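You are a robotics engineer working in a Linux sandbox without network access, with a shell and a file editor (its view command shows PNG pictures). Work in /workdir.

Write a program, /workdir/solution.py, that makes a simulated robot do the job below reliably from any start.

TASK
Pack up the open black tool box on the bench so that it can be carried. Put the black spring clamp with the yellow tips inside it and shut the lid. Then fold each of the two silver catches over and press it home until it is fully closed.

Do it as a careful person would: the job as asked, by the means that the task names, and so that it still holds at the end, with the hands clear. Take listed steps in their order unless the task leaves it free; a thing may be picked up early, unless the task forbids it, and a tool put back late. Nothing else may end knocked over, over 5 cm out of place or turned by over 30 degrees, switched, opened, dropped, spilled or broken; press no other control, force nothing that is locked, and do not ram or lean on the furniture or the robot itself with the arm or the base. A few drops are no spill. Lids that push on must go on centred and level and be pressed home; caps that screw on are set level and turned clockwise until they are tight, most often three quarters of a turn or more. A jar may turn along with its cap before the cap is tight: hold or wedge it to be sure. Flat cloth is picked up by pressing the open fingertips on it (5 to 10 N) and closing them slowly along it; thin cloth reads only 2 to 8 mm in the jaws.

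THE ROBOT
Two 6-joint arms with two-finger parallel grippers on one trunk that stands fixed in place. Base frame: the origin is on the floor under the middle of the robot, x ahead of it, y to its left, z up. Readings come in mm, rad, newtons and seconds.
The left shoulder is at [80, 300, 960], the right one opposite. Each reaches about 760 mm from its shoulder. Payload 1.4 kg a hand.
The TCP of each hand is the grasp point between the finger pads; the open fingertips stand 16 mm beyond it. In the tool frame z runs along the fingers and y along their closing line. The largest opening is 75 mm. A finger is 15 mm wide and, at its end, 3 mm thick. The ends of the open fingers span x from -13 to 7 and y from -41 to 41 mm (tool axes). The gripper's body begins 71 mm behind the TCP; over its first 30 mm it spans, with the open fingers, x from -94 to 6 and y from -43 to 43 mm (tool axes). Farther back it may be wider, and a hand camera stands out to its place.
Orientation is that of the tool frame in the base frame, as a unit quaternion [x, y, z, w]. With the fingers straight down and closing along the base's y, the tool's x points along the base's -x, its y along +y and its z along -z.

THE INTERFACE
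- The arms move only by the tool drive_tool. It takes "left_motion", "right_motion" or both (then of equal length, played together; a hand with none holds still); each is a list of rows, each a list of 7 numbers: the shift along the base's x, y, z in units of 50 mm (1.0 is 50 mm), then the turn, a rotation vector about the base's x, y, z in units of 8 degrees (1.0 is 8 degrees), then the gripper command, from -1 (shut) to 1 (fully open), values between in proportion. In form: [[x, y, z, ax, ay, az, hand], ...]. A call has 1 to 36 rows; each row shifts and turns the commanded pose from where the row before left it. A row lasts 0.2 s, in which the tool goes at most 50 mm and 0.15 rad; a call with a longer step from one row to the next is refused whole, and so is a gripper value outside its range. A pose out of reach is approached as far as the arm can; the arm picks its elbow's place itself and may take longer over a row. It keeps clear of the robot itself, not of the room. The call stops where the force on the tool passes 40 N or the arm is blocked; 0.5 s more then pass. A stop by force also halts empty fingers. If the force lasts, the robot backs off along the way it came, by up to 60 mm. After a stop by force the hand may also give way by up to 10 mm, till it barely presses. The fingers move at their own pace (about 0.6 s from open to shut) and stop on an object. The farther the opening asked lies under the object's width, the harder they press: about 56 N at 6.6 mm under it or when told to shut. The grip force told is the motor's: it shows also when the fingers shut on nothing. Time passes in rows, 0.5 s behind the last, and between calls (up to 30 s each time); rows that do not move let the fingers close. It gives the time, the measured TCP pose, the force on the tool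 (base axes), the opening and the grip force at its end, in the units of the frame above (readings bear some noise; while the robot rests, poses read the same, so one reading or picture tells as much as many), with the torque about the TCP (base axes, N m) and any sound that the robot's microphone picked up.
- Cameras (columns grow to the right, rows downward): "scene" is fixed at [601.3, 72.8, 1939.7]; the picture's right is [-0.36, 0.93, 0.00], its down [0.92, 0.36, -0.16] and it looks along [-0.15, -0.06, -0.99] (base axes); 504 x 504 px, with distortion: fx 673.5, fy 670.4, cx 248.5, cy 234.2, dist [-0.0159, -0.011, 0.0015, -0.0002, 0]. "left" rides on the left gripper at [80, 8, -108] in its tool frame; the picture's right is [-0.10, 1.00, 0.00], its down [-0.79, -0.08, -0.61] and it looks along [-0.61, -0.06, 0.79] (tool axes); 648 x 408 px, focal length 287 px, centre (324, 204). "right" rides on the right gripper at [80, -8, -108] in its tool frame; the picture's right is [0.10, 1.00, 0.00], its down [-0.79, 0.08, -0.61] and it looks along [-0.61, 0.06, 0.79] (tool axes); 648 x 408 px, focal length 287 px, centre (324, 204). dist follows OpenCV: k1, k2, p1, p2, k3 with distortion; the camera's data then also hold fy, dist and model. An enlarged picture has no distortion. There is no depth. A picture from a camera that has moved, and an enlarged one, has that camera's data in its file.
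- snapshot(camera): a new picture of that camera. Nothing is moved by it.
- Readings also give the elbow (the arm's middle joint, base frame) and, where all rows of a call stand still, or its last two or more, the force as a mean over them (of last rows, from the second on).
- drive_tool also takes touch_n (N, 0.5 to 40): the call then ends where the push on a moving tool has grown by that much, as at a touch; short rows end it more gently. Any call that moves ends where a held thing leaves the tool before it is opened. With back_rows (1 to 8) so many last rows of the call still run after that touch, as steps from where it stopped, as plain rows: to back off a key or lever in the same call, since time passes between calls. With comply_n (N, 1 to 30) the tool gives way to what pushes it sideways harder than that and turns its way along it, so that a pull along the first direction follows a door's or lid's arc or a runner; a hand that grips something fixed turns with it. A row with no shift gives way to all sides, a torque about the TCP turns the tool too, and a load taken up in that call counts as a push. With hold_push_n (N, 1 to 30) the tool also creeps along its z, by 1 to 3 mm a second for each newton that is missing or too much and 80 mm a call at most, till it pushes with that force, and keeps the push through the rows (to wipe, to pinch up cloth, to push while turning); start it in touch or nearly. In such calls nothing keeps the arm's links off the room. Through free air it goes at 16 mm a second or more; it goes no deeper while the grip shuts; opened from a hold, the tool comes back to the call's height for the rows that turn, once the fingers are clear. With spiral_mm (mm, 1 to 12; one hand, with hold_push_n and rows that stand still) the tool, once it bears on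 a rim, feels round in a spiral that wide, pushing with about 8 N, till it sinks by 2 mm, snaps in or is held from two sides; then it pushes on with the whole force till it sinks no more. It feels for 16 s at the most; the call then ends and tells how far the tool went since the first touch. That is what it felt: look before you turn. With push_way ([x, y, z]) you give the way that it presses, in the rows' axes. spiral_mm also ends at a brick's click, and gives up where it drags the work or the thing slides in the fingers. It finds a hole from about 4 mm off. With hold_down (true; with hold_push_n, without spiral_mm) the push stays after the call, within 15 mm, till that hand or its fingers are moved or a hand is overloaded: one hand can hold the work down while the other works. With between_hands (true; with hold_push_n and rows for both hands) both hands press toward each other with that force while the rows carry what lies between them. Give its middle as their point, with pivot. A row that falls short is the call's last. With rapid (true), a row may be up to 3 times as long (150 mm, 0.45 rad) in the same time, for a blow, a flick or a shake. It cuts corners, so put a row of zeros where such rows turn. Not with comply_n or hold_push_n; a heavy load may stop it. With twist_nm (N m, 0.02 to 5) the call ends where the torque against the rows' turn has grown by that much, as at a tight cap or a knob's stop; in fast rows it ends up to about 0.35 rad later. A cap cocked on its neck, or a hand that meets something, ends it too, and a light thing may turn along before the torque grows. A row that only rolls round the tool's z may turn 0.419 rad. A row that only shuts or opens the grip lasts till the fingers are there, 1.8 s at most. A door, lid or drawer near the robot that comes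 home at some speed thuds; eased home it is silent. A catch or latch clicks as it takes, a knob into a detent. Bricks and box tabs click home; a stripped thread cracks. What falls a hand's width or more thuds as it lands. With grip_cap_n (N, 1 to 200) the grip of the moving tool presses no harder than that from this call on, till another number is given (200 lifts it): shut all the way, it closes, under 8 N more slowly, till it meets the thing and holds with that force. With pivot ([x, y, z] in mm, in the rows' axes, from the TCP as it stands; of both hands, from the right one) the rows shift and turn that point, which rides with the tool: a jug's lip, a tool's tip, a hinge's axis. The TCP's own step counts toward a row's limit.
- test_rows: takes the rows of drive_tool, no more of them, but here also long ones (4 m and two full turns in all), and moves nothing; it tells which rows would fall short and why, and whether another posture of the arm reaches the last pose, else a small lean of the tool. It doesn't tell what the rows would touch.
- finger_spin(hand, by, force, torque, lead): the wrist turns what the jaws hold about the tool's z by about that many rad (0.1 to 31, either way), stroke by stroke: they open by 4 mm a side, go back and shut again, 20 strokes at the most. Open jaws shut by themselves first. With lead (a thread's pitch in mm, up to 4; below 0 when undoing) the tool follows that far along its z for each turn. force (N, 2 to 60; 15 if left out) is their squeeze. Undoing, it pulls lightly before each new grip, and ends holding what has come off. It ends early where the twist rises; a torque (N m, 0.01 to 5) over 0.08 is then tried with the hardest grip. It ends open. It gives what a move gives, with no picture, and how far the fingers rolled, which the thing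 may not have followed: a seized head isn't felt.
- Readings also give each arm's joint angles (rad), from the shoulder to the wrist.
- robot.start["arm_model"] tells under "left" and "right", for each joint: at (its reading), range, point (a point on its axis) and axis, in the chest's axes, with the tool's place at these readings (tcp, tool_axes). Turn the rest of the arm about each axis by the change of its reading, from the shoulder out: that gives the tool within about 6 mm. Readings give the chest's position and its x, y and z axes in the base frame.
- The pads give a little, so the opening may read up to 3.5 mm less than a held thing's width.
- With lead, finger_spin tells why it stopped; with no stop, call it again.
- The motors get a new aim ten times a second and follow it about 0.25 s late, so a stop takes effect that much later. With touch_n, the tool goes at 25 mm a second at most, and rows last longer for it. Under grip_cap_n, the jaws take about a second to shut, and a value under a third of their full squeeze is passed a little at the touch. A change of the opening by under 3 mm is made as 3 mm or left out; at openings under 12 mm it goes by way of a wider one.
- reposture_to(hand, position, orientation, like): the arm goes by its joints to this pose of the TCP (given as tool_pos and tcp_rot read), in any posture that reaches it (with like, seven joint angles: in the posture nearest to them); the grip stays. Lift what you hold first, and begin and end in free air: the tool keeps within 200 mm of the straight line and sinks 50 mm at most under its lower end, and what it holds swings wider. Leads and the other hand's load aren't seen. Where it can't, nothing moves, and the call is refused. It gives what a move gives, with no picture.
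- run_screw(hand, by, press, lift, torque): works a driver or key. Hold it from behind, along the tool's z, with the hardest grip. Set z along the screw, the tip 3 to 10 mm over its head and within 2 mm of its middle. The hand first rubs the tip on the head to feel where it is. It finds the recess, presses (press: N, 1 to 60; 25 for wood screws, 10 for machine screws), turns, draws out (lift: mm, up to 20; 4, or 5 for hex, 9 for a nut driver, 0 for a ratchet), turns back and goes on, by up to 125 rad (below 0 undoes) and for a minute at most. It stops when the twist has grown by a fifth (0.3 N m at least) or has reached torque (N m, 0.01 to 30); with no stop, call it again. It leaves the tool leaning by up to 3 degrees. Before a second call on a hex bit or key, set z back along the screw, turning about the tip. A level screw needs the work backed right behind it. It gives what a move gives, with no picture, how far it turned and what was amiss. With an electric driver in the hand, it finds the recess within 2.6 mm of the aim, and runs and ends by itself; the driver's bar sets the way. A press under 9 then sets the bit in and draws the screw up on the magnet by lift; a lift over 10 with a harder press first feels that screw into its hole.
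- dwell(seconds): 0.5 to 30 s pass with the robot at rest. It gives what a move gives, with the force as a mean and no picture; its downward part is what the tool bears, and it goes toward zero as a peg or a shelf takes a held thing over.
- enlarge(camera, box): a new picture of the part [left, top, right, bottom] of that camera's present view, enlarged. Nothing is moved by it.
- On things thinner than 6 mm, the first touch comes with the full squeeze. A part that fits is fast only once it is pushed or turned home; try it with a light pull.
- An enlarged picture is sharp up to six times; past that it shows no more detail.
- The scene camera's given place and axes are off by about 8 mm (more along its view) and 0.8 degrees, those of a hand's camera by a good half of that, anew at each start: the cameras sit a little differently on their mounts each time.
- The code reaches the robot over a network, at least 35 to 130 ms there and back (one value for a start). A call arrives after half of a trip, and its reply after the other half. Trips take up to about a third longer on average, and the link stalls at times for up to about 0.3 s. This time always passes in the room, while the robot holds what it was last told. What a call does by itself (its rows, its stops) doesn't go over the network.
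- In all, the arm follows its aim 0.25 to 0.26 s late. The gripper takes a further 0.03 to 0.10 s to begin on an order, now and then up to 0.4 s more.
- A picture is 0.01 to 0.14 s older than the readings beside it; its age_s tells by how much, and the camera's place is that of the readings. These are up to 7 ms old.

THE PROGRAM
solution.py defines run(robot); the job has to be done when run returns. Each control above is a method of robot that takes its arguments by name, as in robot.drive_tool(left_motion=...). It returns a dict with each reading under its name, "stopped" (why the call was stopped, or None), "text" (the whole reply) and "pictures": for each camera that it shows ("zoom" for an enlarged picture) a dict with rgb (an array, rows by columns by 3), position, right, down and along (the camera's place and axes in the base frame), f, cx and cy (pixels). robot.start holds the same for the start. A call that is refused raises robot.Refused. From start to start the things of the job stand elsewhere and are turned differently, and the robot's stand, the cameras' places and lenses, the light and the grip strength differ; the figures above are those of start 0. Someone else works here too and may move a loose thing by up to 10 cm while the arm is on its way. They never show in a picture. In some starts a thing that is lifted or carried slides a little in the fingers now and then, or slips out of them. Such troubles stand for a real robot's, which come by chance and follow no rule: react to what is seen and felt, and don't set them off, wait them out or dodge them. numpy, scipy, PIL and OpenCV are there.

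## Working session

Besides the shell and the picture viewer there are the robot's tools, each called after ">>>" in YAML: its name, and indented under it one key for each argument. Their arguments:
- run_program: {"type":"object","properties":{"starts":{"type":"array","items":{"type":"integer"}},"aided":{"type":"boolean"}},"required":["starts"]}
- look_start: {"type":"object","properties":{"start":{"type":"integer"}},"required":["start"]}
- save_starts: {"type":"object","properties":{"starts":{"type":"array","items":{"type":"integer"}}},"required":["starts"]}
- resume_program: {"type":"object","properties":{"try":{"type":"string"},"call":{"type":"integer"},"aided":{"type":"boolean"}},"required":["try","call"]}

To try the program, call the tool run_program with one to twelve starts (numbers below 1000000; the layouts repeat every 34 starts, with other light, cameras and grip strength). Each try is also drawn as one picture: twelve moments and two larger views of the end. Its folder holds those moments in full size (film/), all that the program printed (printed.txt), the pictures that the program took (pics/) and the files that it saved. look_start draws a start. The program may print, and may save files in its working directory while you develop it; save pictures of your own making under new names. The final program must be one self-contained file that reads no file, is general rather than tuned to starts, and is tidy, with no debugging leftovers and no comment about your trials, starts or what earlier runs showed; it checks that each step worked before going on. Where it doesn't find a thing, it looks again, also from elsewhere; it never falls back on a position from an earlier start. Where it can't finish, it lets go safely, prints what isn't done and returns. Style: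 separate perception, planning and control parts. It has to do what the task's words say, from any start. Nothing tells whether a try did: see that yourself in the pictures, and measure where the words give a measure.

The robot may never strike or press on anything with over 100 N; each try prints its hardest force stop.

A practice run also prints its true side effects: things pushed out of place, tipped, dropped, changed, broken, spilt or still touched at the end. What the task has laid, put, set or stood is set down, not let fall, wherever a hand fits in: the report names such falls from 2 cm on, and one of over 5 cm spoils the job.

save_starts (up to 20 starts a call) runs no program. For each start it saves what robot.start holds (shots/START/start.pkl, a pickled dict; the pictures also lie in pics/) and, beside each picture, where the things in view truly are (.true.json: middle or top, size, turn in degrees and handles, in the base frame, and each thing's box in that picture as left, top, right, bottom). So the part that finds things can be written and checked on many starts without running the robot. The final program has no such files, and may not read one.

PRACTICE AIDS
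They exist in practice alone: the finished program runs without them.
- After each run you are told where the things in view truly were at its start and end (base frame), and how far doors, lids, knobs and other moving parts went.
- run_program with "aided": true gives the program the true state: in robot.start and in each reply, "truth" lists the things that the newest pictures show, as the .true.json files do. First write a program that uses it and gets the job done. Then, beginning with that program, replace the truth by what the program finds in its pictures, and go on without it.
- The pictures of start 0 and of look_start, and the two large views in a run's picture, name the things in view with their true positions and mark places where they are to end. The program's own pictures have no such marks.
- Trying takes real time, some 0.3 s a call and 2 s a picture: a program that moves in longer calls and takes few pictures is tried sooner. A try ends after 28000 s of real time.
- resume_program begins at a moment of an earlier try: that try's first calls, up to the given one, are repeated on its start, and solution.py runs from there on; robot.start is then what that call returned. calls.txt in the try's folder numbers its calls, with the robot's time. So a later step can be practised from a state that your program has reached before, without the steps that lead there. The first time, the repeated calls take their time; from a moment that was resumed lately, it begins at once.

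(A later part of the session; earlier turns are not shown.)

>>> run_program:
  starts: [7,14,21,31]
  aided: true

```text
start 7: the program ran to its end; ended at 275 s after 155 calls; force stops 0; side effects: tool box was pushed out of place; picture: runs/016_start7/film.png
truly, at the start (base frame, mm): spring clamp middle [642.0, 216.0, 872.0], turned 77.0 degrees; tool box middle [620.0, 15.0, 921.0], turned 180.0 degrees; tool box lid middle [620.0, -159.0, 1079.0], turned to 105.0 degrees (shut 0.0, open 105.0); tool box left catch middle [732.0, 155.0, 939.0], turned to 100.0 degrees (shut 0.0, open 100.0); tool box right catch middle [508.0, 155.0, 939.0], turned to 100.0 degrees (shut 0.0, open 100.0); low e tuning peg middle [533.0, -365.0, 939.0], turned to -180.0 degrees (shut -180.0, open 180.0); microfibre cloth middle [465.0, -457.0, 863.0], its own corners [[537.0, -537.0, 863.0], [544.0, -390.0, 866.0], [397.0, -380.0, 866.0], [390.0, -527.0, 864.0]], 100% lying open; top e tuning peg middle [647.0, -365.0, 939.0], turned to 0.0 degrees (shut -180.0, open 180.0); cork neck rest middle [590.0, -530.0, 893.0], turned 90.0 degrees; label printer plug middle [750.0, -130.0, 872.0], turned 90.0 degrees; marker pen middle [780.0, 200.0, 869.0], turned 90.0 degrees
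truly, at the end (base frame, mm): tool box middle [568.0, 22.0, 921.0], turned -166.0 degrees; tool box lid middle [567.0, 25.0, 1026.0], turned to -0.0 degrees (shut 0.0, open 105.0); tool box left catch middle [649.0, 158.0, 986.0], turned to 0.0 degrees (shut 0.0, open 100.0); tool box right catch middle [431.0, 104.0, 986.0], turned to 0.0 degrees (shut 0.0, open 100.0); d tuning peg middle [533.0, -265.0, 939.0], turned to 90.0 degrees (shut -180.0, open 180.0); a tuning peg middle [533.0, -315.0, 939.0], turned to -0.0 degrees (shut -180.0, open 180.0); low e tuning peg middle [533.0, -365.0, 939.0], turned to -180.0 degrees (shut -180.0, open 180.0); g tuning peg middle [647.0, -265.0, 939.0], turned to 0.0 degrees (shut -180.0, open 180.0); b tuning peg middle [647.0, -315.0, 939.0], turned to -90.0 degrees (shut -180.0, open 180.0); microfibre cloth middle [465.0, -457.0, 863.0], its own corners [[537.0, -537.0, 863.0], [544.0, -390.0, 866.0], [397.0, -380.0, 866.0], [390.0, -527.0, 864.0]], 100% lying open; top e tuning peg middle [647.0, -365.0, 939.0], turned to 0.0 degrees (shut -180.0, open 180.0)
truly, parts that move: tool box lid turns from 0 (shut) to 105 (open) degrees: 105 at the start, -0 to 105 on the way, -0 at the end; tool box left catch turns from 0 (shut) to 100 (open) degrees: 100 at the start, 0 to 100 on the way, 0 at the end; tool box right catch turns from 0 (shut) to 100 (open) degrees: 100 at the start, 0 to 100 on the way, 0 at the end; low e tuning peg turns from -180 (shut) to 180 (open) degrees: -180 at the start, -180 to -180 on the way, -180 at the end; top e tuning peg turns from -180 (shut) to 180 (open) degrees: 0 at the start, 0 to 0 on the way, 0 at the end; guitar low e string slides from 0 (shut) to 3 (open) mm: -0 at the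 start, -0 to -0 on the way, -0 at the end; guitar a string slides from 0 (shut) to 3 (open) mm: -0 at the start, -0 to -0 on the way, -0 at the end; guitar d string slides from 0 (shut) to 3 (open) mm: -0 at the start, -0 to -0 on the way, -0 at the end

start 14: the program ran to its end; ended at 296 s after 160 calls; force stops 0; side effects: none; picture: runs/016_start14/film.png
truly, at the start (base frame, mm): spring clamp middle [590.0, 146.0, 872.0], turned 11.0 degrees; tool box middle [620.0, -35.0, 921.0], turned 180.0 degrees; tool box lid middle [620.0, -209.0, 1079.0], turned to 105.0 degrees (shut 0.0, open 105.0); tool box left catch middle [732.0, 105.0, 939.0], turned to 100.0 degrees (shut 0.0, open 100.0); tool box right catch middle [508.0, 105.0, 939.0], turned to 100.0 degrees (shut 0.0, open 100.0); low e tuning peg middle [533.0, -415.0, 939.0], turned to -180.0 degrees (shut -180.0, open 180.0); microfibre cloth middle [465.0, -507.0, 863.0], its own corners [[537.0, -587.0, 863.0], [544.0, -440.0, 866.0], [397.0, -430.0, 866.0], [390.0, -577.0, 864.0]], 100% lying open; b tuning peg middle [647.0, -365.0, 939.0], turned to -90.0 degrees (shut -180.0, open 180.0); top e tuning peg middle [647.0, -415.0, 939.0], turned to 0.0 degrees (shut -180.0, open 180.0); cork neck rest middle [590.0, -580.0, 893.0], turned 90.0 degrees; label printer plug middle [750.0, -180.0, 872.0], turned 90.0 degrees; marker pen middle [780.0, 150.0, 869.0], turned 90.0 degrees
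truly, at the end (base frame, mm): tool box middle [644.0, -31.0, 921.0], turned 179.0 degrees; tool box lid middle [644.0, -28.0, 1026.0], turned to -0.0 degrees (shut 0.0, open 105.0); tool box left catch middle [757.0, 80.0, 986.0], turned to 0.0 degrees (shut 0.0, open 100.0); tool box right catch middle [533.0, 82.0, 986.0], turned to 0.0 degrees (shut 0.0, open 100.0); d tuning peg middle [533.0, -315.0, 939.0], turned to 90.0 degrees (shut -180.0, open 180.0); a tuning peg middle [533.0, -365.0, 939.0], turned to -0.0 degrees (shut -180.0, open 180.0); marker pen middle [780.0, 150.0, 869.0], turned 90.0 degrees; low e tuning peg middle [533.0, -415.0, 939.0], turned to -180.0 degrees (shut -180.0, open 180.0); g tuning peg middle [647.0, -315.0, 939.0], turned to 0.0 degrees (shut -180.0, open 180.0); b tuning peg middle [647.0, -365.0, 939.0], turned to -90.0 degrees (shut -180.0, open 180.0)
truly, parts that move: tool box lid turns from 0 (shut) to 105 (open) degrees: 105 at the start, -0 to 105 on the way, -0 at the end; tool box left catch turns from 0 (shut) to 100 (open) degrees: 100 at the start, -0 to 100 on the way, 0 at the end; tool box right catch turns from 0 (shut) to 100 (open) degrees: 100 at the start, -0 to 100 on the way, 0 at the end; low e tuning peg turns from -180 (shut) to 180 (open) degrees: -180 at the start, -180 to -180 on the way, -180 at the end; b tuning peg turns from -180 (shut) to 180 (open) degrees: -90 at the start, -90 to -90 on the way, -90 at the end; top e tuning peg turns from -180 (shut) to 180 (open) degrees: 0 at the start, 0 to 0 on the way, 0 at the end; a tuning peg turns from -180 (shut) to 180 (open) degrees: -0 at the start, -0 to -0 on the way, -0 at the end; d tuning peg turns from -180 (shut) to 180 (open) degrees: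 90 at the start, 90 to 90 on the way, 90 at the end
Not done: closing the far catch (a move was cut short (stopped in row 5 (left hand): the arm was blocked (hand on something outside); the commanded pose is now the measured one)).

start 21: the program ran to its end; ended at 114 s after 85 calls; force stops 0; side effects: tool box tipped; tool box was pushed out of place; picture: runs/016_start21/film.png
truly, at the start (base frame, mm): spring clamp middle [650.0, 173.0, 872.0], turned 85.0 degrees; tool box middle [570.0, -35.0, 921.0], turned 180.0 degrees; tool box lid middle [570.0, -209.0, 1079.0], turned to 105.0 degrees (shut 0.0, open 105.0); tool box left catch middle [682.0, 105.0, 939.0], turned to 100.0 degrees (shut 0.0, open 100.0); tool box right catch middle [458.0, 105.0, 939.0], turned to 100.0 degrees (shut 0.0, open 100.0); a tuning peg middle [483.0, -365.0, 939.0], turned to -0.0 degrees (shut -180.0, open 180.0); low e tuning peg middle [483.0, -415.0, 939.0], turned to -180.0 degrees (shut -180.0, open 180.0); microfibre cloth middle [415.0, -507.0, 863.0], its own corners [[487.0, -587.0, 863.0], [494.0, -440.0, 866.0], [347.0, -430.0, 866.0], [340.0, -577.0, 864.0]], 100% lying open; b tuning peg middle [597.0, -365.0, 939.0], turned to -90.0 degrees (shut -180.0, open 180.0); top e tuning peg middle [597.0, -415.0, 939.0], turned to 0.0 degrees (shut -180.0, open 180.0); cork neck rest middle [540.0, -580.0, 893.0], turned 90.0 degrees; marker pen middle [730.0, 150.0, 869.0], turned 90.0 degrees; label printer plug middle [700.0, -180.0, 872.0], turned 90.0 degrees
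truly, at the end (base frame, mm): spring clamp middle [659.0, 165.0, 872.0], turned 87.0 degrees; tool box middle [563.0, -91.0, 974.0], turned -177.0 degrees; tool box lid middle [571.0, -277.0, 974.0], turned to 50.5 degrees (shut 0.0, open 105.0); tool box left catch middle [675.0, -104.0, 1104.0], turned to 3.8 degrees (shut 0.0, open 100.0); tool box right catch middle [449.0, -61.0, 1110.0], turned to 100.0 degrees (shut 0.0, open 100.0); low e tuning peg middle [483.0, -415.0, 939.0], turned to -180.0 degrees (shut -180.0, open 180.0); marker pen middle [730.0, 150.0, 869.0], turned 90.0 degrees
truly, parts that move: tool box lid turns from 0 (shut) to 105 (open) degrees: 105 at the start, 27.3 to 105 on the way, 50.5 at the end; tool box left catch turns from 0 (shut) to 100 (open) degrees: 100 at the start, 3.6 to 100 on the way, 3.8 at the end; tool box right catch turns from 0 (shut) to 100 (open) degrees: 100 at the start, 100 to 100 on the way, 100 at the end; a tuning peg turns from -180 (shut) to 180 (open) degrees: -0 at the start, -0 to -0 on the way, -0 at the end; low e tuning peg turns from -180 (shut) to 180 (open) degrees: -180 at the start, -180 to -180 on the way, -180 at the end; b tuning peg turns from -180 (shut) to 180 (open) degrees: -90 at the start, -90 to -90 on the way, -90 at the end; top e tuning peg turns from -180 (shut) to 180 (open) degrees: 0 at the start, 0 to 0 on the way, 0 at the end
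Not done: putting the clamp in the box, shutting the lid, closing the near catch, closing the far catch (the left hand's camera does not find the box).

start 31: the program ran to its end; ended at 225 s after 118 calls; force stops 0; side effects: none; picture: runs/016_start31/film.png
truly, at the start (base frame, mm): spring clamp middle [601.0, 218.0, 872.0], turned -69.0 degrees; tool box middle [620.0, 15.0, 921.0], turned 180.0 degrees; tool box lid middle [620.0, -159.0, 1079.0], turned to 105.0 degrees (shut 0.0, open 105.0); tool box left catch middle [732.0, 155.0, 939.0], turned to 100.0 degrees (shut 0.0, open 100.0); tool box right catch middle [508.0, 155.0, 939.0], turned to 100.0 degrees (shut 0.0, open 100.0); microfibre cloth middle [465.0, -457.0, 863.0], its own corners [[537.0, -537.0, 863.0], [544.0, -390.0, 866.0], [397.0, -380.0, 866.0], [390.0, -527.0, 864.0]], 100% lying open; top e tuning peg middle [647.0, -365.0, 939.0], turned to 0.0 degrees (shut -180.0, open 180.0); cork neck rest middle [590.0, -530.0, 893.0], turned 90.0 degrees; label printer plug middle [750.0, -130.0, 872.0], turned 90.0 degrees; marker pen middle [780.0, 200.0, 869.0], turned 90.0 degrees
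truly, at the end (base frame, mm): tool box middle [612.0, 20.0, 921.0], turned -176.0 degrees; tool box lid middle [612.0, 24.0, 1026.0], turned to -0.0 degrees (shut 0.0, open 105.0); tool box left catch middle [717.0, 140.0, 986.0], turned to 0.0 degrees (shut 0.0, open 100.0); tool box right catch middle [493.0, 126.0, 986.0], turned to 0.0 degrees (shut 0.0, open 100.0); d tuning peg middle [533.0, -265.0, 939.0], turned to 90.0 degrees (shut -180.0, open 180.0); a tuning peg middle [533.0, -315.0, 939.0], turned to -0.0 degrees (shut -180.0, open 180.0); low e tuning peg middle [533.0, -365.0, 939.0], turned to -180.0 degrees (shut -180.0, open 180.0); g tuning peg middle [647.0, -265.0, 939.0], turned to 0.0 degrees (shut -180.0, open 180.0); b tuning peg middle [647.0, -315.0, 939.0], turned to -90.0 degrees (shut -180.0, open 180.0); top e tuning peg middle [647.0, -365.0, 939.0], turned to 0.0 degrees (shut -180.0, open 180.0); microfibre cloth middle [465.0, -457.0, 863.0], its own corners [[537.0, -537.0, 863.0], [544.0, -390.0, 866.0], [397.0, -380.0, 866.0], [390.0, -527.0, 864.0]], 100% lying open; marker pen middle [780.0, 200.0, 869.0], turned 90.0 degrees
truly, parts that move: tool box lid turns from 0 (shut) to 105 (open) degrees: 105 at the start, -0 to 105 on the way, -0 at the end; tool box left catch turns from 0 (shut) to 100 (open) degrees: 100 at the start, -0 to 100 on the way, 0 at the end; tool box right catch turns from 0 (shut) to 100 (open) degrees: 100 at the start, 0 to 100 on the way, 0 at the end; top e tuning peg turns from -180 (shut) to 180 (open) degrees: 0 at the start, 0 to 0 on the way, 0 at the end; guitar low e string slides from 0 (shut) to 3 (open) mm: -0 at the start, -0 to -0 on the way, -0 at the end; guitar a string slides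 from 0 (shut) to 3 (open) mm: -0 at the start, -0 to -0 on the way, -0 at the end; guitar d string slides from 0 (shut) to 3 (open) mm: -0 at the start, -0 to -0 on the way, -0 at the end; guitar g string slides from 0 (shut) to 3 (open) mm: -0 at the start, -0 to -0 on the way, -0 at the end
```

```bash
cd /workdir && cut -c1-190 runs/016_start21/dbg.txt | sed 's/TRUE box.*100.0\]//' | head -120
```

```text
[0] survey
  [1/p1] find_box  -> True [(0.85, 356), (0.84, 355)]   0.8s
    [2] follow l at [-192.  385.  153.] err [ 0.7  0.4 -1.6] 0.6d F [ 0. -0. -3.] w 75 
    [3] follow r at [-278. -316.  154.] err [-0.4 -0.2 -0.7] 0.3d F [-0.  0. -2.] w 75 
[3] stow_clamp
[3] find_clamp
[3] take_bearings left
    [4] follow l at [-133.  322.  259.] err [0.2 0.5 0.5] 0.5d F [ 1.  1. -1.] w 75 
  [5/p2] watch_box  -> 0.0 [(0.84, 383), (0.84, 383)]   0.3s
  [6/p3] sight_box left -> True lid 105.0 [(0.89, 260)] hand+=[-11.2   6.1   3.6  -1.8  -1.6   1. ]  0.2s
  [7/p4] find_clamp  -> True [(0.75, 122), (0.92, 91), (0.43, 118)]   clamp err [-0.5  2.7 -0.6] 1.9s
[7] take_clamp
[7] reach_for_clamp
    grasp site [28. 25.] lean 28 tilt 29 clamp [102.2 215.5   0. ] 84 litter 29
    [8] grip l 32 -> 32.2
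    [9] follow l at [ 55. 258. 104.] err [-1.4  2.5  5.7] 0.6d F [-3.  1.  1.] w 32 
  [10/p5] sight_box left -> False lid 105.0 [(0.91, 56)] hand+=[0. 0. 0. 0. 0. 0.]  clamp err [-0.5  2.7 -0.6] 0.1s
  [10/p5] sight_clamp left -> True [(0.82, 78), (0.82, 78), (0.91, 56)] hand+=[ 0.   0.   1.8 -0.1  0.1 -0. ]  clamp err [2.3 5.5 0.4] 1.1s
    [11] follow l at [ 70. 252.  48.] err [ 1.2 -2.  -1.3] 0.4d F [-1.  0.  1.] w 32 
  [12/p6] sight_box left -> False lid 105.0 [(0.93, 26)] hand+=[0. 0. 0. 0. 0. 0.]  clamp err [2.3 5.5 0.4] 0.1s
  [12/p6] sight_clamp left -> True [(0.83, 61), (0.82, 60), (0.84, 58)] hand+=[ 0.   0.  -0.6 -0.1 -0.1 -0. ]  clamp err [1.9 6.6 0.6] 1.0s
    [13] follow l at [ 67. 255.  41.] err [-1.3 -0.  -8.1] 0.9d F [-3.  1. -2.] w 32 
    [14] follow l at [ 67. 254.  45.] err [-0.7 -0.5 -3.7] 0.4d F [ 1.  0. -2.] w 32 
    [15] follow l at [ 82. 249.  36.] err [ 1.6 -0.7 11.3] 1.4d F [ 2. -0.  0.] w 32 touch
  [16/p7] sight_box left -> False lid 105.0 [(0.92, 21)] hand+=[0. 0. 0. 0. 0. 0.]  clamp err [1.9 6.6 0.6] 0.1s
  [16/p7] sight_clamp left -> True [(0.8, 49), (0.8, 49), (0.35, 95)] hand+=[ 0.   0.  -2.5 -0.1  0.  -0. ]  clamp err [1.4 8.5 1.2] 0.9s
    [17] follow l at [ 68. 254.  50.] err [ 0.2 -0.8  2.8] 0.3d F [-10.   2.  -2.] w 32 
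  [18/p8] sight_box left -> False lid 105.0 [(0.93, 27)] hand+=[0. 0. 0. 0. 0. 0.]  clamp err [1.4 8.5 1.2] 0.1s
  [18/p8] sight_clamp left -> True [(0.86, 65), (0.85, 65), (0.42, 85)] hand+=[ 0.   0.   0.7 -0.1 -0.1 -0. ]  clamp err [3.2 8.6 1.1] 1.0s
    [19] follow l at [ 70. 256.  56.] err [1.6 0.5 7.3] 0.7d F [-12.   2.  -2.] w 32 
    [20] follow l at [ 68. 255.  45.] err [-0.7 -0.8 -4.6] 0.2d F [ 3. -1.  2.] w 32 
    [21] follow l at [ 81. 252.  30.] err [-0.4 -0.1  5.1] 0.4d F [-13.   3.  -2.] w 32 touch
  [22/p9] sight_box left -> False lid 105.0 [(0.94, 21)] hand+=[0. 0. 0. 0. 0. 0.]  clamp err [3.2 8.6 1.1] 0.1s
  [22/p9] sight_clamp left -> True [(0.81, 47), (0.8, 46), (0.32, 108)] hand+=[ 0.   0.  -0.5  0.  -0.   0. ]  clamp err [1.8 8.3 1.2] 1.0s
    [23] follow l at [ 82. 252.  22.] err [0.5 1.1 4.1] 0.4d F [1. 1. 1.] w 32 touch
    [24] grip l 21 -> 21.1
    [25] grip l 0 -> 13.9
    [26] follow l at [ 57. 260.  58.] err [ -4.9   2.1 -14.2] 3.2d F [ 2. -1. -4.] w 14 
[26] lay_clamp
  [27/p10] held_pose left -> [-1.5  5.5 -5.3 -5.5 -3.2 -4.9] [(0.47, 75)] hand+=[0. 0. 0. 0. 0. 0.] TRUE box [570. -35.] -180.0 [105.0, 100.0, 83.8] 0.1s
    [28] follow l at [ 60. 196. 179.] err [ -6.3  15.9 -23.2] 5.6d F [13. -2.  1.] w 14 
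    [29] follow l at [-57.  47. 265.] err [28.1 11.1 73.2] 16.1d F [2. 3. 4.] w 14 
  [30/p11] held_pose left -> None [(0.43, 65)] hand+=[0. 0. 0. 0. 0. 0.] TRUE box [560. -98.] -174.0 [45.6, 100.0, 3.8] 0.1s
  [31/p12] watch_box  -> 0.0 [(0.31, 310), (0.28, 253)]  TRUE box [560. -98.] -174.0 [45.6, 100.0, 3.8] 0.4s
[31] set_clamp_down
   !! call 32 ['stopped in row 21 (left hand): the arm was blocked; the commanded pose is now the measured one']
  raised in set_clamp_down: Mishap('a move was cut short (stopped in row 21 (left hand): the arm was blocked; the commanded pose is now the measured one)')
  raised in lay_clamp: Mishap('a move was cut short (stopped in row 21 (left hand): the arm was blocked; the commanded pose is now the measured one)')
  raised in stow_clamp: Mishap('a move was cut short (stopped in row 21 (left hand): the arm was blocked; the commanded pose is now the measured one)')
[32] draw_back
[32] stow_clamp
[32] lay_clamp
  [33/p13] held_pose left -> [  3.    3.   -1.1 -13.1   8.7  -1.3] [(0.72, 67)] hand+=[0. 0. 0. 0. 0. 0.] TRUE box [ 554. -120.] -175.0 [27.8, 100.0, 3.8] 0.1s
[33] put_clamp_back
    [34] follow l at [ 36. 217. 159.] err [-10.6   0.8 -13. ] 3.5d F [-6.  0. -3.] w 14 
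    [35] follow l at [ 60. 257.  67.] err [-0.6 -1.3  2.6] 0.4d F [ 2. -1.  1.] w 14 
[35] set_clamp_down
    [36] follow l at [ 74. 253.  37.] err [-1.1 -0.4 -0.8] 0.4d F [-5.  1. -2.] w 14 
    [37] follow l at [ 83. 252.  23.] err [1.4 0.6 5.1] 0.6d F [ 4. -1.  1.] w 14 touch
    [38] grip l 36 -> 35.8
    [39] follow l at [ 65. 259.  63.] err [ 3.6  0.6 -0.9] 1.1d F [ 6. -2.  0.] w 36 
[39] stow_clamp
[39] find_clamp
[39] take_bearings left
    [40] follow l at [-103.  355.  234.] err [1.8 0.3 4. ] 0.2d F [4. 1. 3.] w 36 
  [41/p14] watch_box  -> 0.0 [(0.37, 370), (0.32, 387)]  TRUE box [563. -91.] -178.0 [50.6, 100.0, 3.8] 0.3s
  [42/p15] sight_box left -> False lid 105.0 [(0.32, 222)] hand+=[0. 0. 0. 0. 0. 0.] TRUE box [563. -91.] -178.0 [50.5, 100.0, 3.8] 0.2s
    [43] follow l at [-156.  236.  291.] err [0.9 2.7 1.1] 0.5d F [-2.  2. -5.] w 36 
  [44/p16] watch_box  -> 0.0 [(0.36, 372), (0.33, 379)]  TRUE box [563. -91.] -177.0 [50.5, 100.0, 3.8] 0.3s
  [45/p17] sight_box left -> False lid 105.0 [(0.32, 264)] hand+=[0. 0. 0. 0. 0. 0.] TRUE box [563. -91.] -177.0 [50.5, 100.0, 3.8] 0.2s
  raised in take_bearings: Mishap("the left hand's camera does not find the box")
  raised in find_clamp: Mishap("the left hand's camera does not find the box")
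  raised in stow_clamp: Mishap("the left hand's camera does not find the box")
[45] draw_back
[45] stow_clamp
[45] find_clamp
[45] take_bearings left
    [46] follow l at [-136.  322.  254.] err [-0.9 -2.7  0.3] 0.6d F [ 4. -1.  4.] w 36 
  [47/p18] watch_box  -> 0.0 [(0.31, 423), (0.33, 388)]  TRUE box [563. -91.] -177.0 [50.5, 100.0, 3.8] 0.3s
  [48/p19] sight_box left -> False lid 105.0 [(0.37, 250)] hand+=[0. 0. 0. 0. 0. 0.] TRUE box [563. -91.] -177.0 [50.5, 100.0, 3.8] 0.2s
    [49] follow l at [-178.  227.  279.] err [-0.   0.7  1.3] 0.5d F [ 3. -2.  5.] w 36 
  [50/p20] watch_box  -> 0.0 [(0.36, 372), (0.32, 387)]  TRUE box [563. -91.] -177.0 [50.5, 100.0, 3.8] 0.4s
  [51/p21] sight_box left -> False lid 105.0 [(0.34, 271)] hand+=[0. 0. 0. 0. 0. 0.] TRUE box [563. -91.] -177.0 [50.5, 100.0, 3.8] 0.2s
  raised in take_bearings: Mishap("the left hand's camera does not find the box")
  raised in find_clamp: Mishap("the left hand's camera does not find the box")
  raised in stow_clamp: Mishap("the left hand's camera does not find the box")
[51] draw_back
[51] stow_clamp
[51] find_clamp
[51] take_bearings left
    [52] follow l at [-134.  323.  251.] err [ 1.1 -2.  -2.4] 0.5d F [ 1. -2.  0.] w 36 
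  [53/p22] watch_box  -> 0.0 [(0.32, 423), (0.33, 388)]  TRUE box [563. -91.] -177.0 [50.5, 100.0, 3.8] 0.4s
  [54/p23] sight_box left -> False lid 105.0 [(0.38, 246)] hand+=[0. 0. 0. 0. 0. 0.] TRUE box [563. -91.] -177.0 [50.5, 100.0, 3.8] 0.2s
    [55] follow l at [-179.  228.  279.] err [-1.6  1.8  1.2] 0.4d F [ 4. -2.  3.] w 36 
  [56/p24] watch_box  -> 0.0 [(0.36, 370), (0.33, 387)]  TRUE box [563. -91.] -177.0 [50.5, 100.0, 3.8] 0.3s
  [57/p25] sight_box left -> False lid 105.0 [(0.36, 271)] hand+=[0. 0. 0. 0. 0. 0.] TRUE box [563. -91.] -177.0 [50.5, 100.0, 3.8] 0.2s
  raised in take_bearings: Mishap("the left hand's camera does not find the box")
  raised in find_clamp: Mishap("the left hand's camera does not find the box")
  raised in stow_clamp: Mishap("the left hand's camera does not find the box")
[57] draw_back
[57] stow_clamp
[57] find_clamp
[57] take_bearings left
    [58] follow l at [-135.  324.  252.] err [ 0.7 -0.6 -1.4] 0.3d F [-4. -3. -6.] w 36 
  [59/p26] watch_box  -> 0.0 [(0.32, 423), (0.33, 387)]  TRUE box [563. -91.] -177.0 [50.5, 100.0, 3.8] 0.3s
  [60/p27] sight_box left -> False lid 105.0 [(0.37, 249)] hand+=[0. 0. 0. 0. 0. 0.] TRUE box [563. -91.] -177.0 [50.5, 100.0, 3.8] 0.2s
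    [61] follow l at [-177.  227.  278.] err [0.3 0.1 0.4] 0.4d F [ 1. -0.  1.] w 36 
  [62/p28] watch_box  -> 0.0 [(0.36, 368), (0.33, 387)]  TRUE box [563. -91.] -177.0 [50.5, 100.0, 3.8] 0.3s
  [63/p29] sight_box left -> False lid 105.0 [(0.34, 272)] hand+=[0. 0. 0. 0. 0. 0.] TRUE box [563. -91.] -177.0 [50.5, 100.0, 3.8] 0.2s
  raised in take_bearings: Mishap("the left hand's camera does not find the box")
  raised in find_clamp: Mishap("the left hand's camera does not find the box")
  raised in stow_clamp: Mishap("the left hand's camera does not find the box")
[63] draw_back
[63] stow_clamp
[63] find_clamp
[63] take_bearings left
    [64] follow l at [-135.  323.  253.] err [ 0.7 -1.2  0. ] 0.3d F [-2. -1. -3.] w 36 
  [65/p30] watch_box  -> 0.0 [(0.32, 423), (0.32, 387)]  TRUE box [563. -91.] -177.0 [50.5, 100.0, 3.8] 0.3s
  [66/p31] sight_box left -> False lid 105.0 [(0.37, 250)] hand+=[0. 0. 0. 0. 0. 0.] TRUE box [563. -91.] -177.0 [50.5, 100.0, 3.8] 0.2s
    [67] follow l at [-180.  227.  279.] err [-2.9  0.2  1.1] 0.2d F [ 1.  0. -0.] w 36 
```

View /workdir/runs/016_start21/film.png

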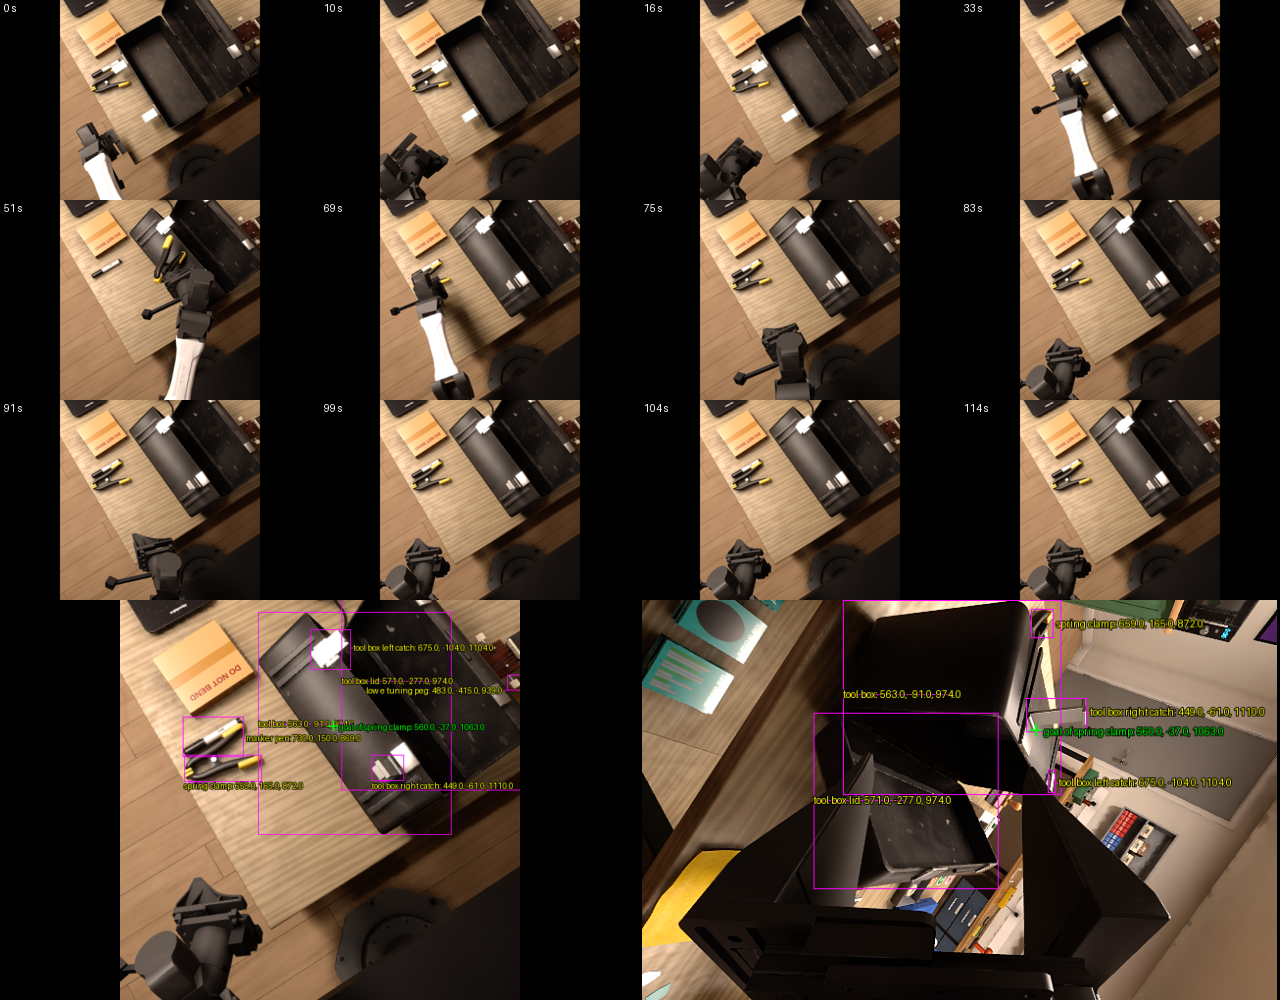

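```bash
cd /workdir && cut -c1-200 runs/016_start7/dbg.txt | sed 's/TRUE box.*105.0, 100.0, 100.0\]//' | grep -v "press [lr]" | head -150
```

```text
[0] survey
  [1/p1] find_box  -> True [(0.78, 451), (0.76, 451)]   1.1s
    [2] follow l at [-264.  329.  153.] err [-1.2 -0.  -2. ] 0.3d F [-4. -1. -4.] w 75 
    [3] follow r at [-262. -365.  155.] err [-0.7 -0.  -0.4] 0.8d F [ 1.  1. -2.] w 75 
[3] stow_clamp
[3] find_clamp
[3] take_bearings left
    [4] follow l at [-149.  333.  239.] err [ 0.8  0.6 -1.1] 0.6d F [ 3. -0.  1.] w 75 
  [5/p2] watch_box  -> 0.0 [(0.81, 496), (0.81, 496)]   0.4s
  [6/p3] sight_box left -> True lid 105.0 [(0.91, 240)] hand+=[13.4  3.2  2.9  0.  -2.9 -1.5]  0.1s
  [7/p4] find_clamp  -> True [(0.94, 104), (0.93, 104), (0.92, 104)]   clamp err [ 0.9  0.3 -0. ] 1.8s
[7] take_clamp
[7] reach_for_clamp
    grasp site [28. 25.] lean 28 tilt 29 clamp [ 45.6 203.2   0. ] 77 litter 7
    [8] grip l 32 -> 32.0
    [9] follow l at [  2. 248. 104.] err [-3.4  0.1  5. ] 0.2d F [-15.   2.  -4.] w 32 
  [10/p5] sight_box left -> True lid 105.0 [(0.95, 133)] hand+=[ 2.  -3.3 -0.3  0.7  0.2  0.2]  clamp err [ 0.9  0.3 -0. ] 0.1s
  [10/p5] sight_clamp left -> True [(0.95, 133), (0.81, 71), (0.81, 71)] hand+=[ 2.  -3.3  0.1  0.7  0.1  0.2]  clamp err [ 0.5 -3.9  1.1] 1.0s
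    [11] follow l at [ 17. 240.  50.] err [3.6 1.1 0.4] 0.7d F [ 2. -0.  3.] w 32 
  [12/p6] sight_box left -> True lid 105.0 [(0.87, 118)] hand+=[-1.2  2.3  0.8 -0.   0.2  0.1]  clamp err [ 0.5 -3.9  1.1] 0.1s
  [12/p6] sight_clamp left -> True [(0.87, 118), (0.82, 54), (0.82, 54)] hand+=[-1.2  2.3 -0.9 -0.2  0.2  0.1]  clamp err [-1.4 -2.1  1.5] 1.0s
    [13] follow l at [ 13. 237.  47.] err [ 1.4 -1.5 -2.6] 0.2d F [11. -0.  1.] w 32 
    [14] follow l at [  8. 240.  42.] err [-3.9  1.2 -7.9] 1.4d F [-7.  1. -2.] w 32 
    [15] follow l at [ 23. 234.  33.] err [-0.6 -0.5  8.4] 0.8d F [-8.  2. -1.] w 32 touch
  [16/p7] sight_box left -> True lid 105.0 [(0.81, 113)] hand+=[-0.6  0.9 -0.  -0.2 -0.3  0.1]  clamp err [-1.4 -2.1  1.5] 0.1s
  [16/p7] sight_clamp left -> True [(0.81, 113), (0.73, 49), (0.72, 49)] hand+=[-0.6  0.9 -0.9 -0.2 -0.4  0.1]  clamp err [-2.1 -1.   1.6] 1.0s
    [17] follow l at [ 11. 240.  49.] err [ 0.4 -1.4  0.2] 0.4d F [ 7. -1.  1.] w 32 
  [18/p8] sight_box left -> True lid 105.0 [(0.88, 120)] hand+=[ 0.3 -3.8  1.9  0.5  0.5 -0.3]  clamp err [-2.1 -1.   1.6] 0.1s
  [18/p8] sight_clamp left -> True [(0.88, 120), (0.77, 55), (0.77, 55)] hand+=[ 0.3 -3.8  0.9  0.5  0.5 -0.3]  clamp err [-1.2 -2.5  1.2] 1.0s
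    [19] follow l at [  9. 241.  48.] err [-1.2  0.3 -0.9] 0.2d F [-1. -1. -1.] w 32 
    [20] follow l at [ 13. 239.  55.] err [ 2.6 -1.2  6.2] 0.6d F [-9. -0. -2.] w 32 
    [21] follow l at [ 20. 235.  28.] err [-3.2  1.5  2.8] 0.4d F [-7.  1. -0.] w 32 touch
  [22/p9] sight_box left -> False lid 105.0 [(0.78, 96)] hand+=[0. 0. 0. 0. 0. 0.]  clamp err [-1.2 -2.5  1.2] 0.1s
  [22/p9] sight_clamp left -> True [(0.78, 96), (0.79, 52), (0.78, 52)] hand+=[ 0.   0.  -1.2  0.  -0.1 -0. ]  clamp err [-2.4 -4.5  1.4] 1.0s
    [23] follow l at [ 23. 233.  24.] err [-0.6  1.6  6.3] 0.4d F [-4.  1. -1.] w 32 touch
    [24] grip l 21 -> 20.8
    [25] grip l 0 -> 13.6
    [26] follow l at [ -2. 241.  58.] err [ -7.2   1.  -14.2] 2.5d F [-1. -0. -4.] w 14 
[26] lay_clamp
  [27/p10] held_pose left -> [-4.1  4.6 -8.1 -3.9 -8.4 -4.2] [(0.56, 66)] hand+=[0. 0. 0. 0. 0. 0.]  0.1s
    [28] follow l at [ 11. 261.  98.] err [1.1 1.3 6.7] 0.6d F [-11.   1.  -5.] w 14 
    [29] follow l at [  1. 217. 152.] err [ 0.9 -1.  -3. ] 0.5d F [8. 1. 1.] w 14 
    [30] follow l at [-84.  35. 198.] err [ 0.8 -0.5  7. ] 1.4d F [-6.  5. -5.] w 14 
  [31/p11] held_pose left -> [ 1.4 -0.2 -2.2 -1.4  0.6  0.3] [(0.6, 65)] hand+=[0. 0. 0. 0. 0. 0.]  0.1s
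  [32/p12] watch_box  -> 0.0 [(0.83, 383), (0.83, 383)]   0.4s
[32] set_clamp_down
    [33] follow l at [-85.  35.  46.] err [-0.8 -0.   4.3] 0.5d F [ 8. -6.  2.] w 14 
    [34] follow l at [-84.  35.  31.] err [0.4 0.2 9.2] 0.8d F [ 6. -6.  6.] w 14 touch
    [35] grip l 36 -> 35.6
    [36] follow l at [-82.  35. 196.] err [ 2.4 -0.4  4.8] 1.1d F [-7.  4. -6.] w 36 
[36] stow_clamp
[36] find_clamp
[36] take_bearings left
    [37] follow l at [-147.  334.  236.] err [ 3.1  1.9 -3.6] 0.3d F [4. 1. 3.] w 36 
  [38/p13] watch_box  -> 0.0 [(0.81, 496), (0.81, 496)]   0.3s
  [39/p14] sight_box left -> True lid 105.0 [(0.92, 232)] hand+=[ 0.   3.8  1.3 -0.7 -0.6 -0.3]  0.2s
  [40/p15] find_clamp  -> True [(0.84, 109), (0.43, 110), (0.42, 112)]   clamp err [1.  0.7 0.5] 2.0s
[40] shut_lid
[40] take_bearings left
    [41] follow l at [-152.  332.  241.] err [-1.6 -0.4  0.8] 0.2d F [4. 3. 1.] w 36 
  [42/p16] watch_box  -> 0.0 [(0.81, 496), (0.81, 496)]   0.4s
  [43/p17] sight_box left -> True lid 105.0 [(0.93, 234), (0.93, 234), (0.67, 323)] hand+=[ 0.   2.3  0.3 -0.  -0.1  0.2]  1.2s
[43] lower_lid
    [44] grip r 75 -> 75.2
[44] take_bearings right
    [45] follow r at [-264. -266.  255.] err [-1.   0.4 -0.2] 0.4d F [ 2. -1.  1.] w 75 
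    [46] follow r at [-286. -159.  292.] err [ 1.8 -0.5  0.7] 0.4d F [-0. -0. -1.] w 75 
  [47/p18] watch_box  -> 0.0 [(0.81, 496), (0.81, 496)]   0.4s
  [48/p19] sight_box right -> True lid 105.0 [(0.75, 141)] hand+=[10.3  0.4  3.5 -0.4  1.7 -2.7]  0.1s
    [49] follow r at [-261. -155.  290.] err [-0.8 -1.7  0.7] 0.4d F [2. 1. 1.] w 75 
    [50] follow r at [-246. -178.  285.] err [-0.5  0.1 -0.3] 0.2d F [ 1. -1.  3.] w 75 
    [51] follow r at [-184. -177.  283.] err [ 1.1  1.1 -3. ] 0.9d F [-4. -1. -2.] w 75 
    [53] follow r at [-150.   37.  227.] err [ 16.9 -22.5  45.3] 12.8d F [ -9. -11.  -4.] w 75 touch
    [54] follow r at [-194.   41.  222.] err [ 33.3 -19.1  40.7] 13.2d F [6. 1. 1.] w 75 touch
  [55/p20] watch_box  -> 35.2438466535351 [(0.63, 311), (0.44, 306)]  TRUE box [612.  31.] -175.0 [21.9, 100.0, 100.0] 0.3s
[55] draw_back
    [56] follow r at [-217.   36.  234.] err [ 10.2  -6.  -12.6] 2.6d F [ 5.  1. -7.] w 75 touch
[56] shut_lid
[56] take_bearings left
    [57] follow l at [-129.  344.  239.] err [-1.1 -1.3 -1. ] 0.4d F [ 3. -1. -0.] w 36 
  [58/p21] watch_box  -> 39.745407270543446 [(0.65, 302), (0.37, 325)]  TRUE box [577.  34.] -173.0 [25.6, 100.0, 100.0] 0.3s
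  [59/p22] sight_box left -> True lid 105.0 [(0.68, 291), (0.69, 281), (0.68, 266)] hand+=[-0.8 -3.7 -0.6  0.1 -0.2  0.2] TRUE box [577.  34.] -173.0 [25.6, 100.0, 100.0] 1.1s
[59] lower_lid
    [60] grip r 75 -> 75.2
[60] take_bearings right
   !! call 61 ['heard: click']
    [61] follow r at [-293. -142.  292.] err [ 0.8 -0.1  2.9] 1.1d F [0. 3. 3.] w 75 
  [62/p23] watch_box  -> 0.0 [(0.38, 515), (0.25, 515)]  TRUE box [558.  17.] -167.0 [-0.0, 100.0, 100.0] 0.4s
  [63/p24] sight_box right -> False lid 105.0 [(0.37, 309)] hand+=[0. 0. 0. 0. 0. 0.] TRUE box [558.  17.] -167.0 [-0.0, 100.0, 100.0] 0.1s
    [64] follow r at [-278. -167.  290.] err [-0.7  0.1  0.7] 0.2d F [-0.  2.  3.] w 75 
  [65/p25] watch_box  -> 0.0 [(0.38, 515), (0.24, 515)]  TRUE box [558.  17.] -167.0 [-0.0, 100.0, 100.0] 0.3s
  [66/p26] sight_box right -> False lid 105.0 [(0.26, 203)] hand+=[0. 0. 0. 0. 0. 0.] TRUE box [558.  17.] -167.0 [-0.0, 100.0, 100.0] 0.2s
  raised in take_bearings: Mishap("the right hand's camera does not find the box")
  raised in lower_lid: Mishap("the right hand's camera does not find the box")
  raised in shut_lid: Mishap("the right hand's camera does not find the box")
[66] draw_back
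[66] shut_lid
[66] take_bearings left
    [67] follow l at [-132.  349.  230.] err [2.  0.3 0.7] 0.5d F [3. 1. 2.] w 36 
  [68/p27] watch_box  -> 0.0 [(0.38, 515), (0.24, 515)]  TRUE box [558.  17.] -167.0 [-0.0, 100.0, 100.0] 0.4s
  [69/p28] sight_box left -> True lid 0.0 [(0.92, 221), (0.73, 274), (0.66, 295)] hand+=[52.6 27.1  2.3  0.5 -0.6 -4.8] TRUE box [558.  17.] -167.0 [-0.0, 100.0, 100.0] 1.1s
[69] come_up_to left
    [70] grip l 0 -> 0.0
    [71] follow l at [-107.   83.  234.] err [-2.   0.8 -1.3] 0.6d F [-3.  4. -4.] w 0 
    [72] follow l at [-104.   80.  204.] err [ 1.4 -1.7 -1.2] 0.6d F [ 4. -3.  2.] w 0 
    [73] follow l at [-106.   82.  204.] err [-0.8  0.5 -0.8] 0.2d F [ 5. -4.  3.] w 0 
    press axes [ 36. -12. -93.]
    [87] follow l at [-107.   82.  237.] err [-0.4  0.1  2.9] 0.6d F [ 1. -0.  1.] w 0 
[87] shut_lid
[87] take_bearings left
    [88] follow l at [-122.  348.  240.] err [-0.4 -0.3 -0.4] 0.5d F [ 1. -0.  1.] w 0 
  [89/p29] watch_box  -> 45.37355508935256 [(0.79, 314), (0.74, 314)]  TRUE box [558.  17.] -167.0 [-0.0, 100.0, 100.0] 0.4s
  [90/p30] sight_box left -> True lid 0.0 [(0.84, 235), (0.84, 235), (0.62, 292)] hand+=[-51.8 -28.7   1.2  -0.2   0.4   4.4] TRUE box [558.  17.] -167.0 [-0.0, 100.0, 100.0] 1.1s
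[90] close_catch 0
[90] take_bearings left
    [91] follow l at [-109.  362.  228.] err [-0.3  0.8 -1.1] 0.6d F [-2. -3. -4.] w 0 
  [92/p31] watch_box  -> 0.0 [(0.79, 314), (0.79, 314)]  TRUE box [558.  17.] -167.0 [-0.0, 100.0, 100.0] 0.3s
  [93/p32] sight_box left -> True lid 0.0 [(0.92, 244)] hand+=[-0.8  0.2 -1.1 -0.2 -0.4  0.6] TRUE box [558.  17.] -167.0 [-0.0, 100.0, 100.0] 0.2s
    [94] grip l 0 -> 0.0
    [95] follow l at [-116.  216.   49.] err [-0.8 -2.1  0.6] 0.4d F [1. 1. 0.] w 0 
  [96/p33] sight_box left -> True lid 0.0 [(0.81, 138)] hand+=[-2.   6.  -3.5  0.   0.1  0.2] TRUE box [558.  17.] -167.0 [-0.0, 100.0, 100.0] 0.1s
    [97] follow l at [-112.  159.   55.] err [3.  1.1 2.3] 1.0d F [-4.  0.  3.] w 0 
    [98] follow l at [-116.  139.  138.] err [-0.9  0.3 -2.8] 1.0d F [-1.  0. -2.] w 0 touch
    [99] follow l at [-116.  149.  142.] err [-1.5 -1.1 -2.5] 1.0d F [ 5. -0. -2.] w 0 
    [100] follow l at [-115.  149.  144.] err [0.5 0.1 0.9] 0.5d F [1. 0. 1.] w 0 
[100] come_up_to right
    [101] grip r 0 -> 0.0
    [102] follow r at [-245. -136.  252.] err [ 1.5 -0.  -2.4] 0.2d F [-2.  0. -2.] w 0 
    [103] follow r at [-152. -170.  165.] err [-2.3 -0.9  2.2] 0.4d F [-4. -0. -2.] w 0 
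    [104] follow r at [-116. -162.  155.] err [0.4 0.6 0.9] 0.3d F [-6.  4.  0.] w 0 
    [105] follow r at [-116. -134.  149.] err [ 0.9 -1.3 -5. ] 0.6d F [ 6. -4.  0.] w 0 
    [106] follow r at [-116. -131.  157.] err [0.2 1.6 1.4] 0.4d F [ 7. -4. -0.] w 0 
    [107] follow r at [-117. -133.  154.] err [ 0.1 -0.4 -0.3] 0.5d F [-3.  2. -2.] w 0 
    press axes [ 38. -92. -13.] [  7.  96. -26.]
   !! call 122 ['heard: click']
    [124] follow l at [-114.  179.  145.] err [0.7 0.5 0.7] 0.2d F [-1. -2. -1.] w 0 
    [125] follow r at [-118. -163.  156.] err [-1.1 -0.2  1.6] 0.8d F [-7.  4.  1.] w 0 
[125] close_catch 1
[125] take_bearings left
    [126] follow l at [-96. 359. 240.] err [-1.  -0.5 -0.3] 0.3d F [ 0. -2. -3.] w 0 
  [127/p34] watch_box  -> 0.0 [(0.75, 280), (0.75, 280)]  TRUE box [561.  19.] -167.0 [-0.0, 0.0, 100.0] 0.3s
  [128/p35] sight_box left -> True lid 0.0 [(0.84, 214)] hand+=[-0.2 -8.   4.6  0.1 -0.1 -0.6] TRUE box [561.  19.] -167.0 [-0.0, 0.0, 100.0] 0.2s
    [129] grip l 0 -> 0.0
    [130] follow l at [111. 218.  53.] err [1.5 0.8 3.9] 0.8d F [-2.  0.  2.] w 0 
  [131/p36] sight_box left -> True lid 0.0 [(0.71, 117)] hand+=[-0.6  8.7 -4.7  0.2 -0.1  0.3] TRUE box [561.  19.] -167.0 [-0.0, 0.0, 100.0] 0.1s
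    [132] follow l at [107. 160.  42.] err [ -2.5   0.6 -10.8] 1.7d F [ 8.  2. -4.] w 0 
    [133] follow l at [112. 137. 137.] err [ 2.7 -0.1 -3.6] 0.5d F [-0.  0. -1.] w 0 touch
    [134] follow l at [111. 148. 145.] err [ 1.9 -1.5  1. ] 0.5d F [ 7.  0. -1.] w 0 
    [135] follow l at [109. 150. 144.] err [-0.2  0.6 -0.1] 0.3d F [ 7.  0. -0.] w 0 
[135] come_up_to right
```

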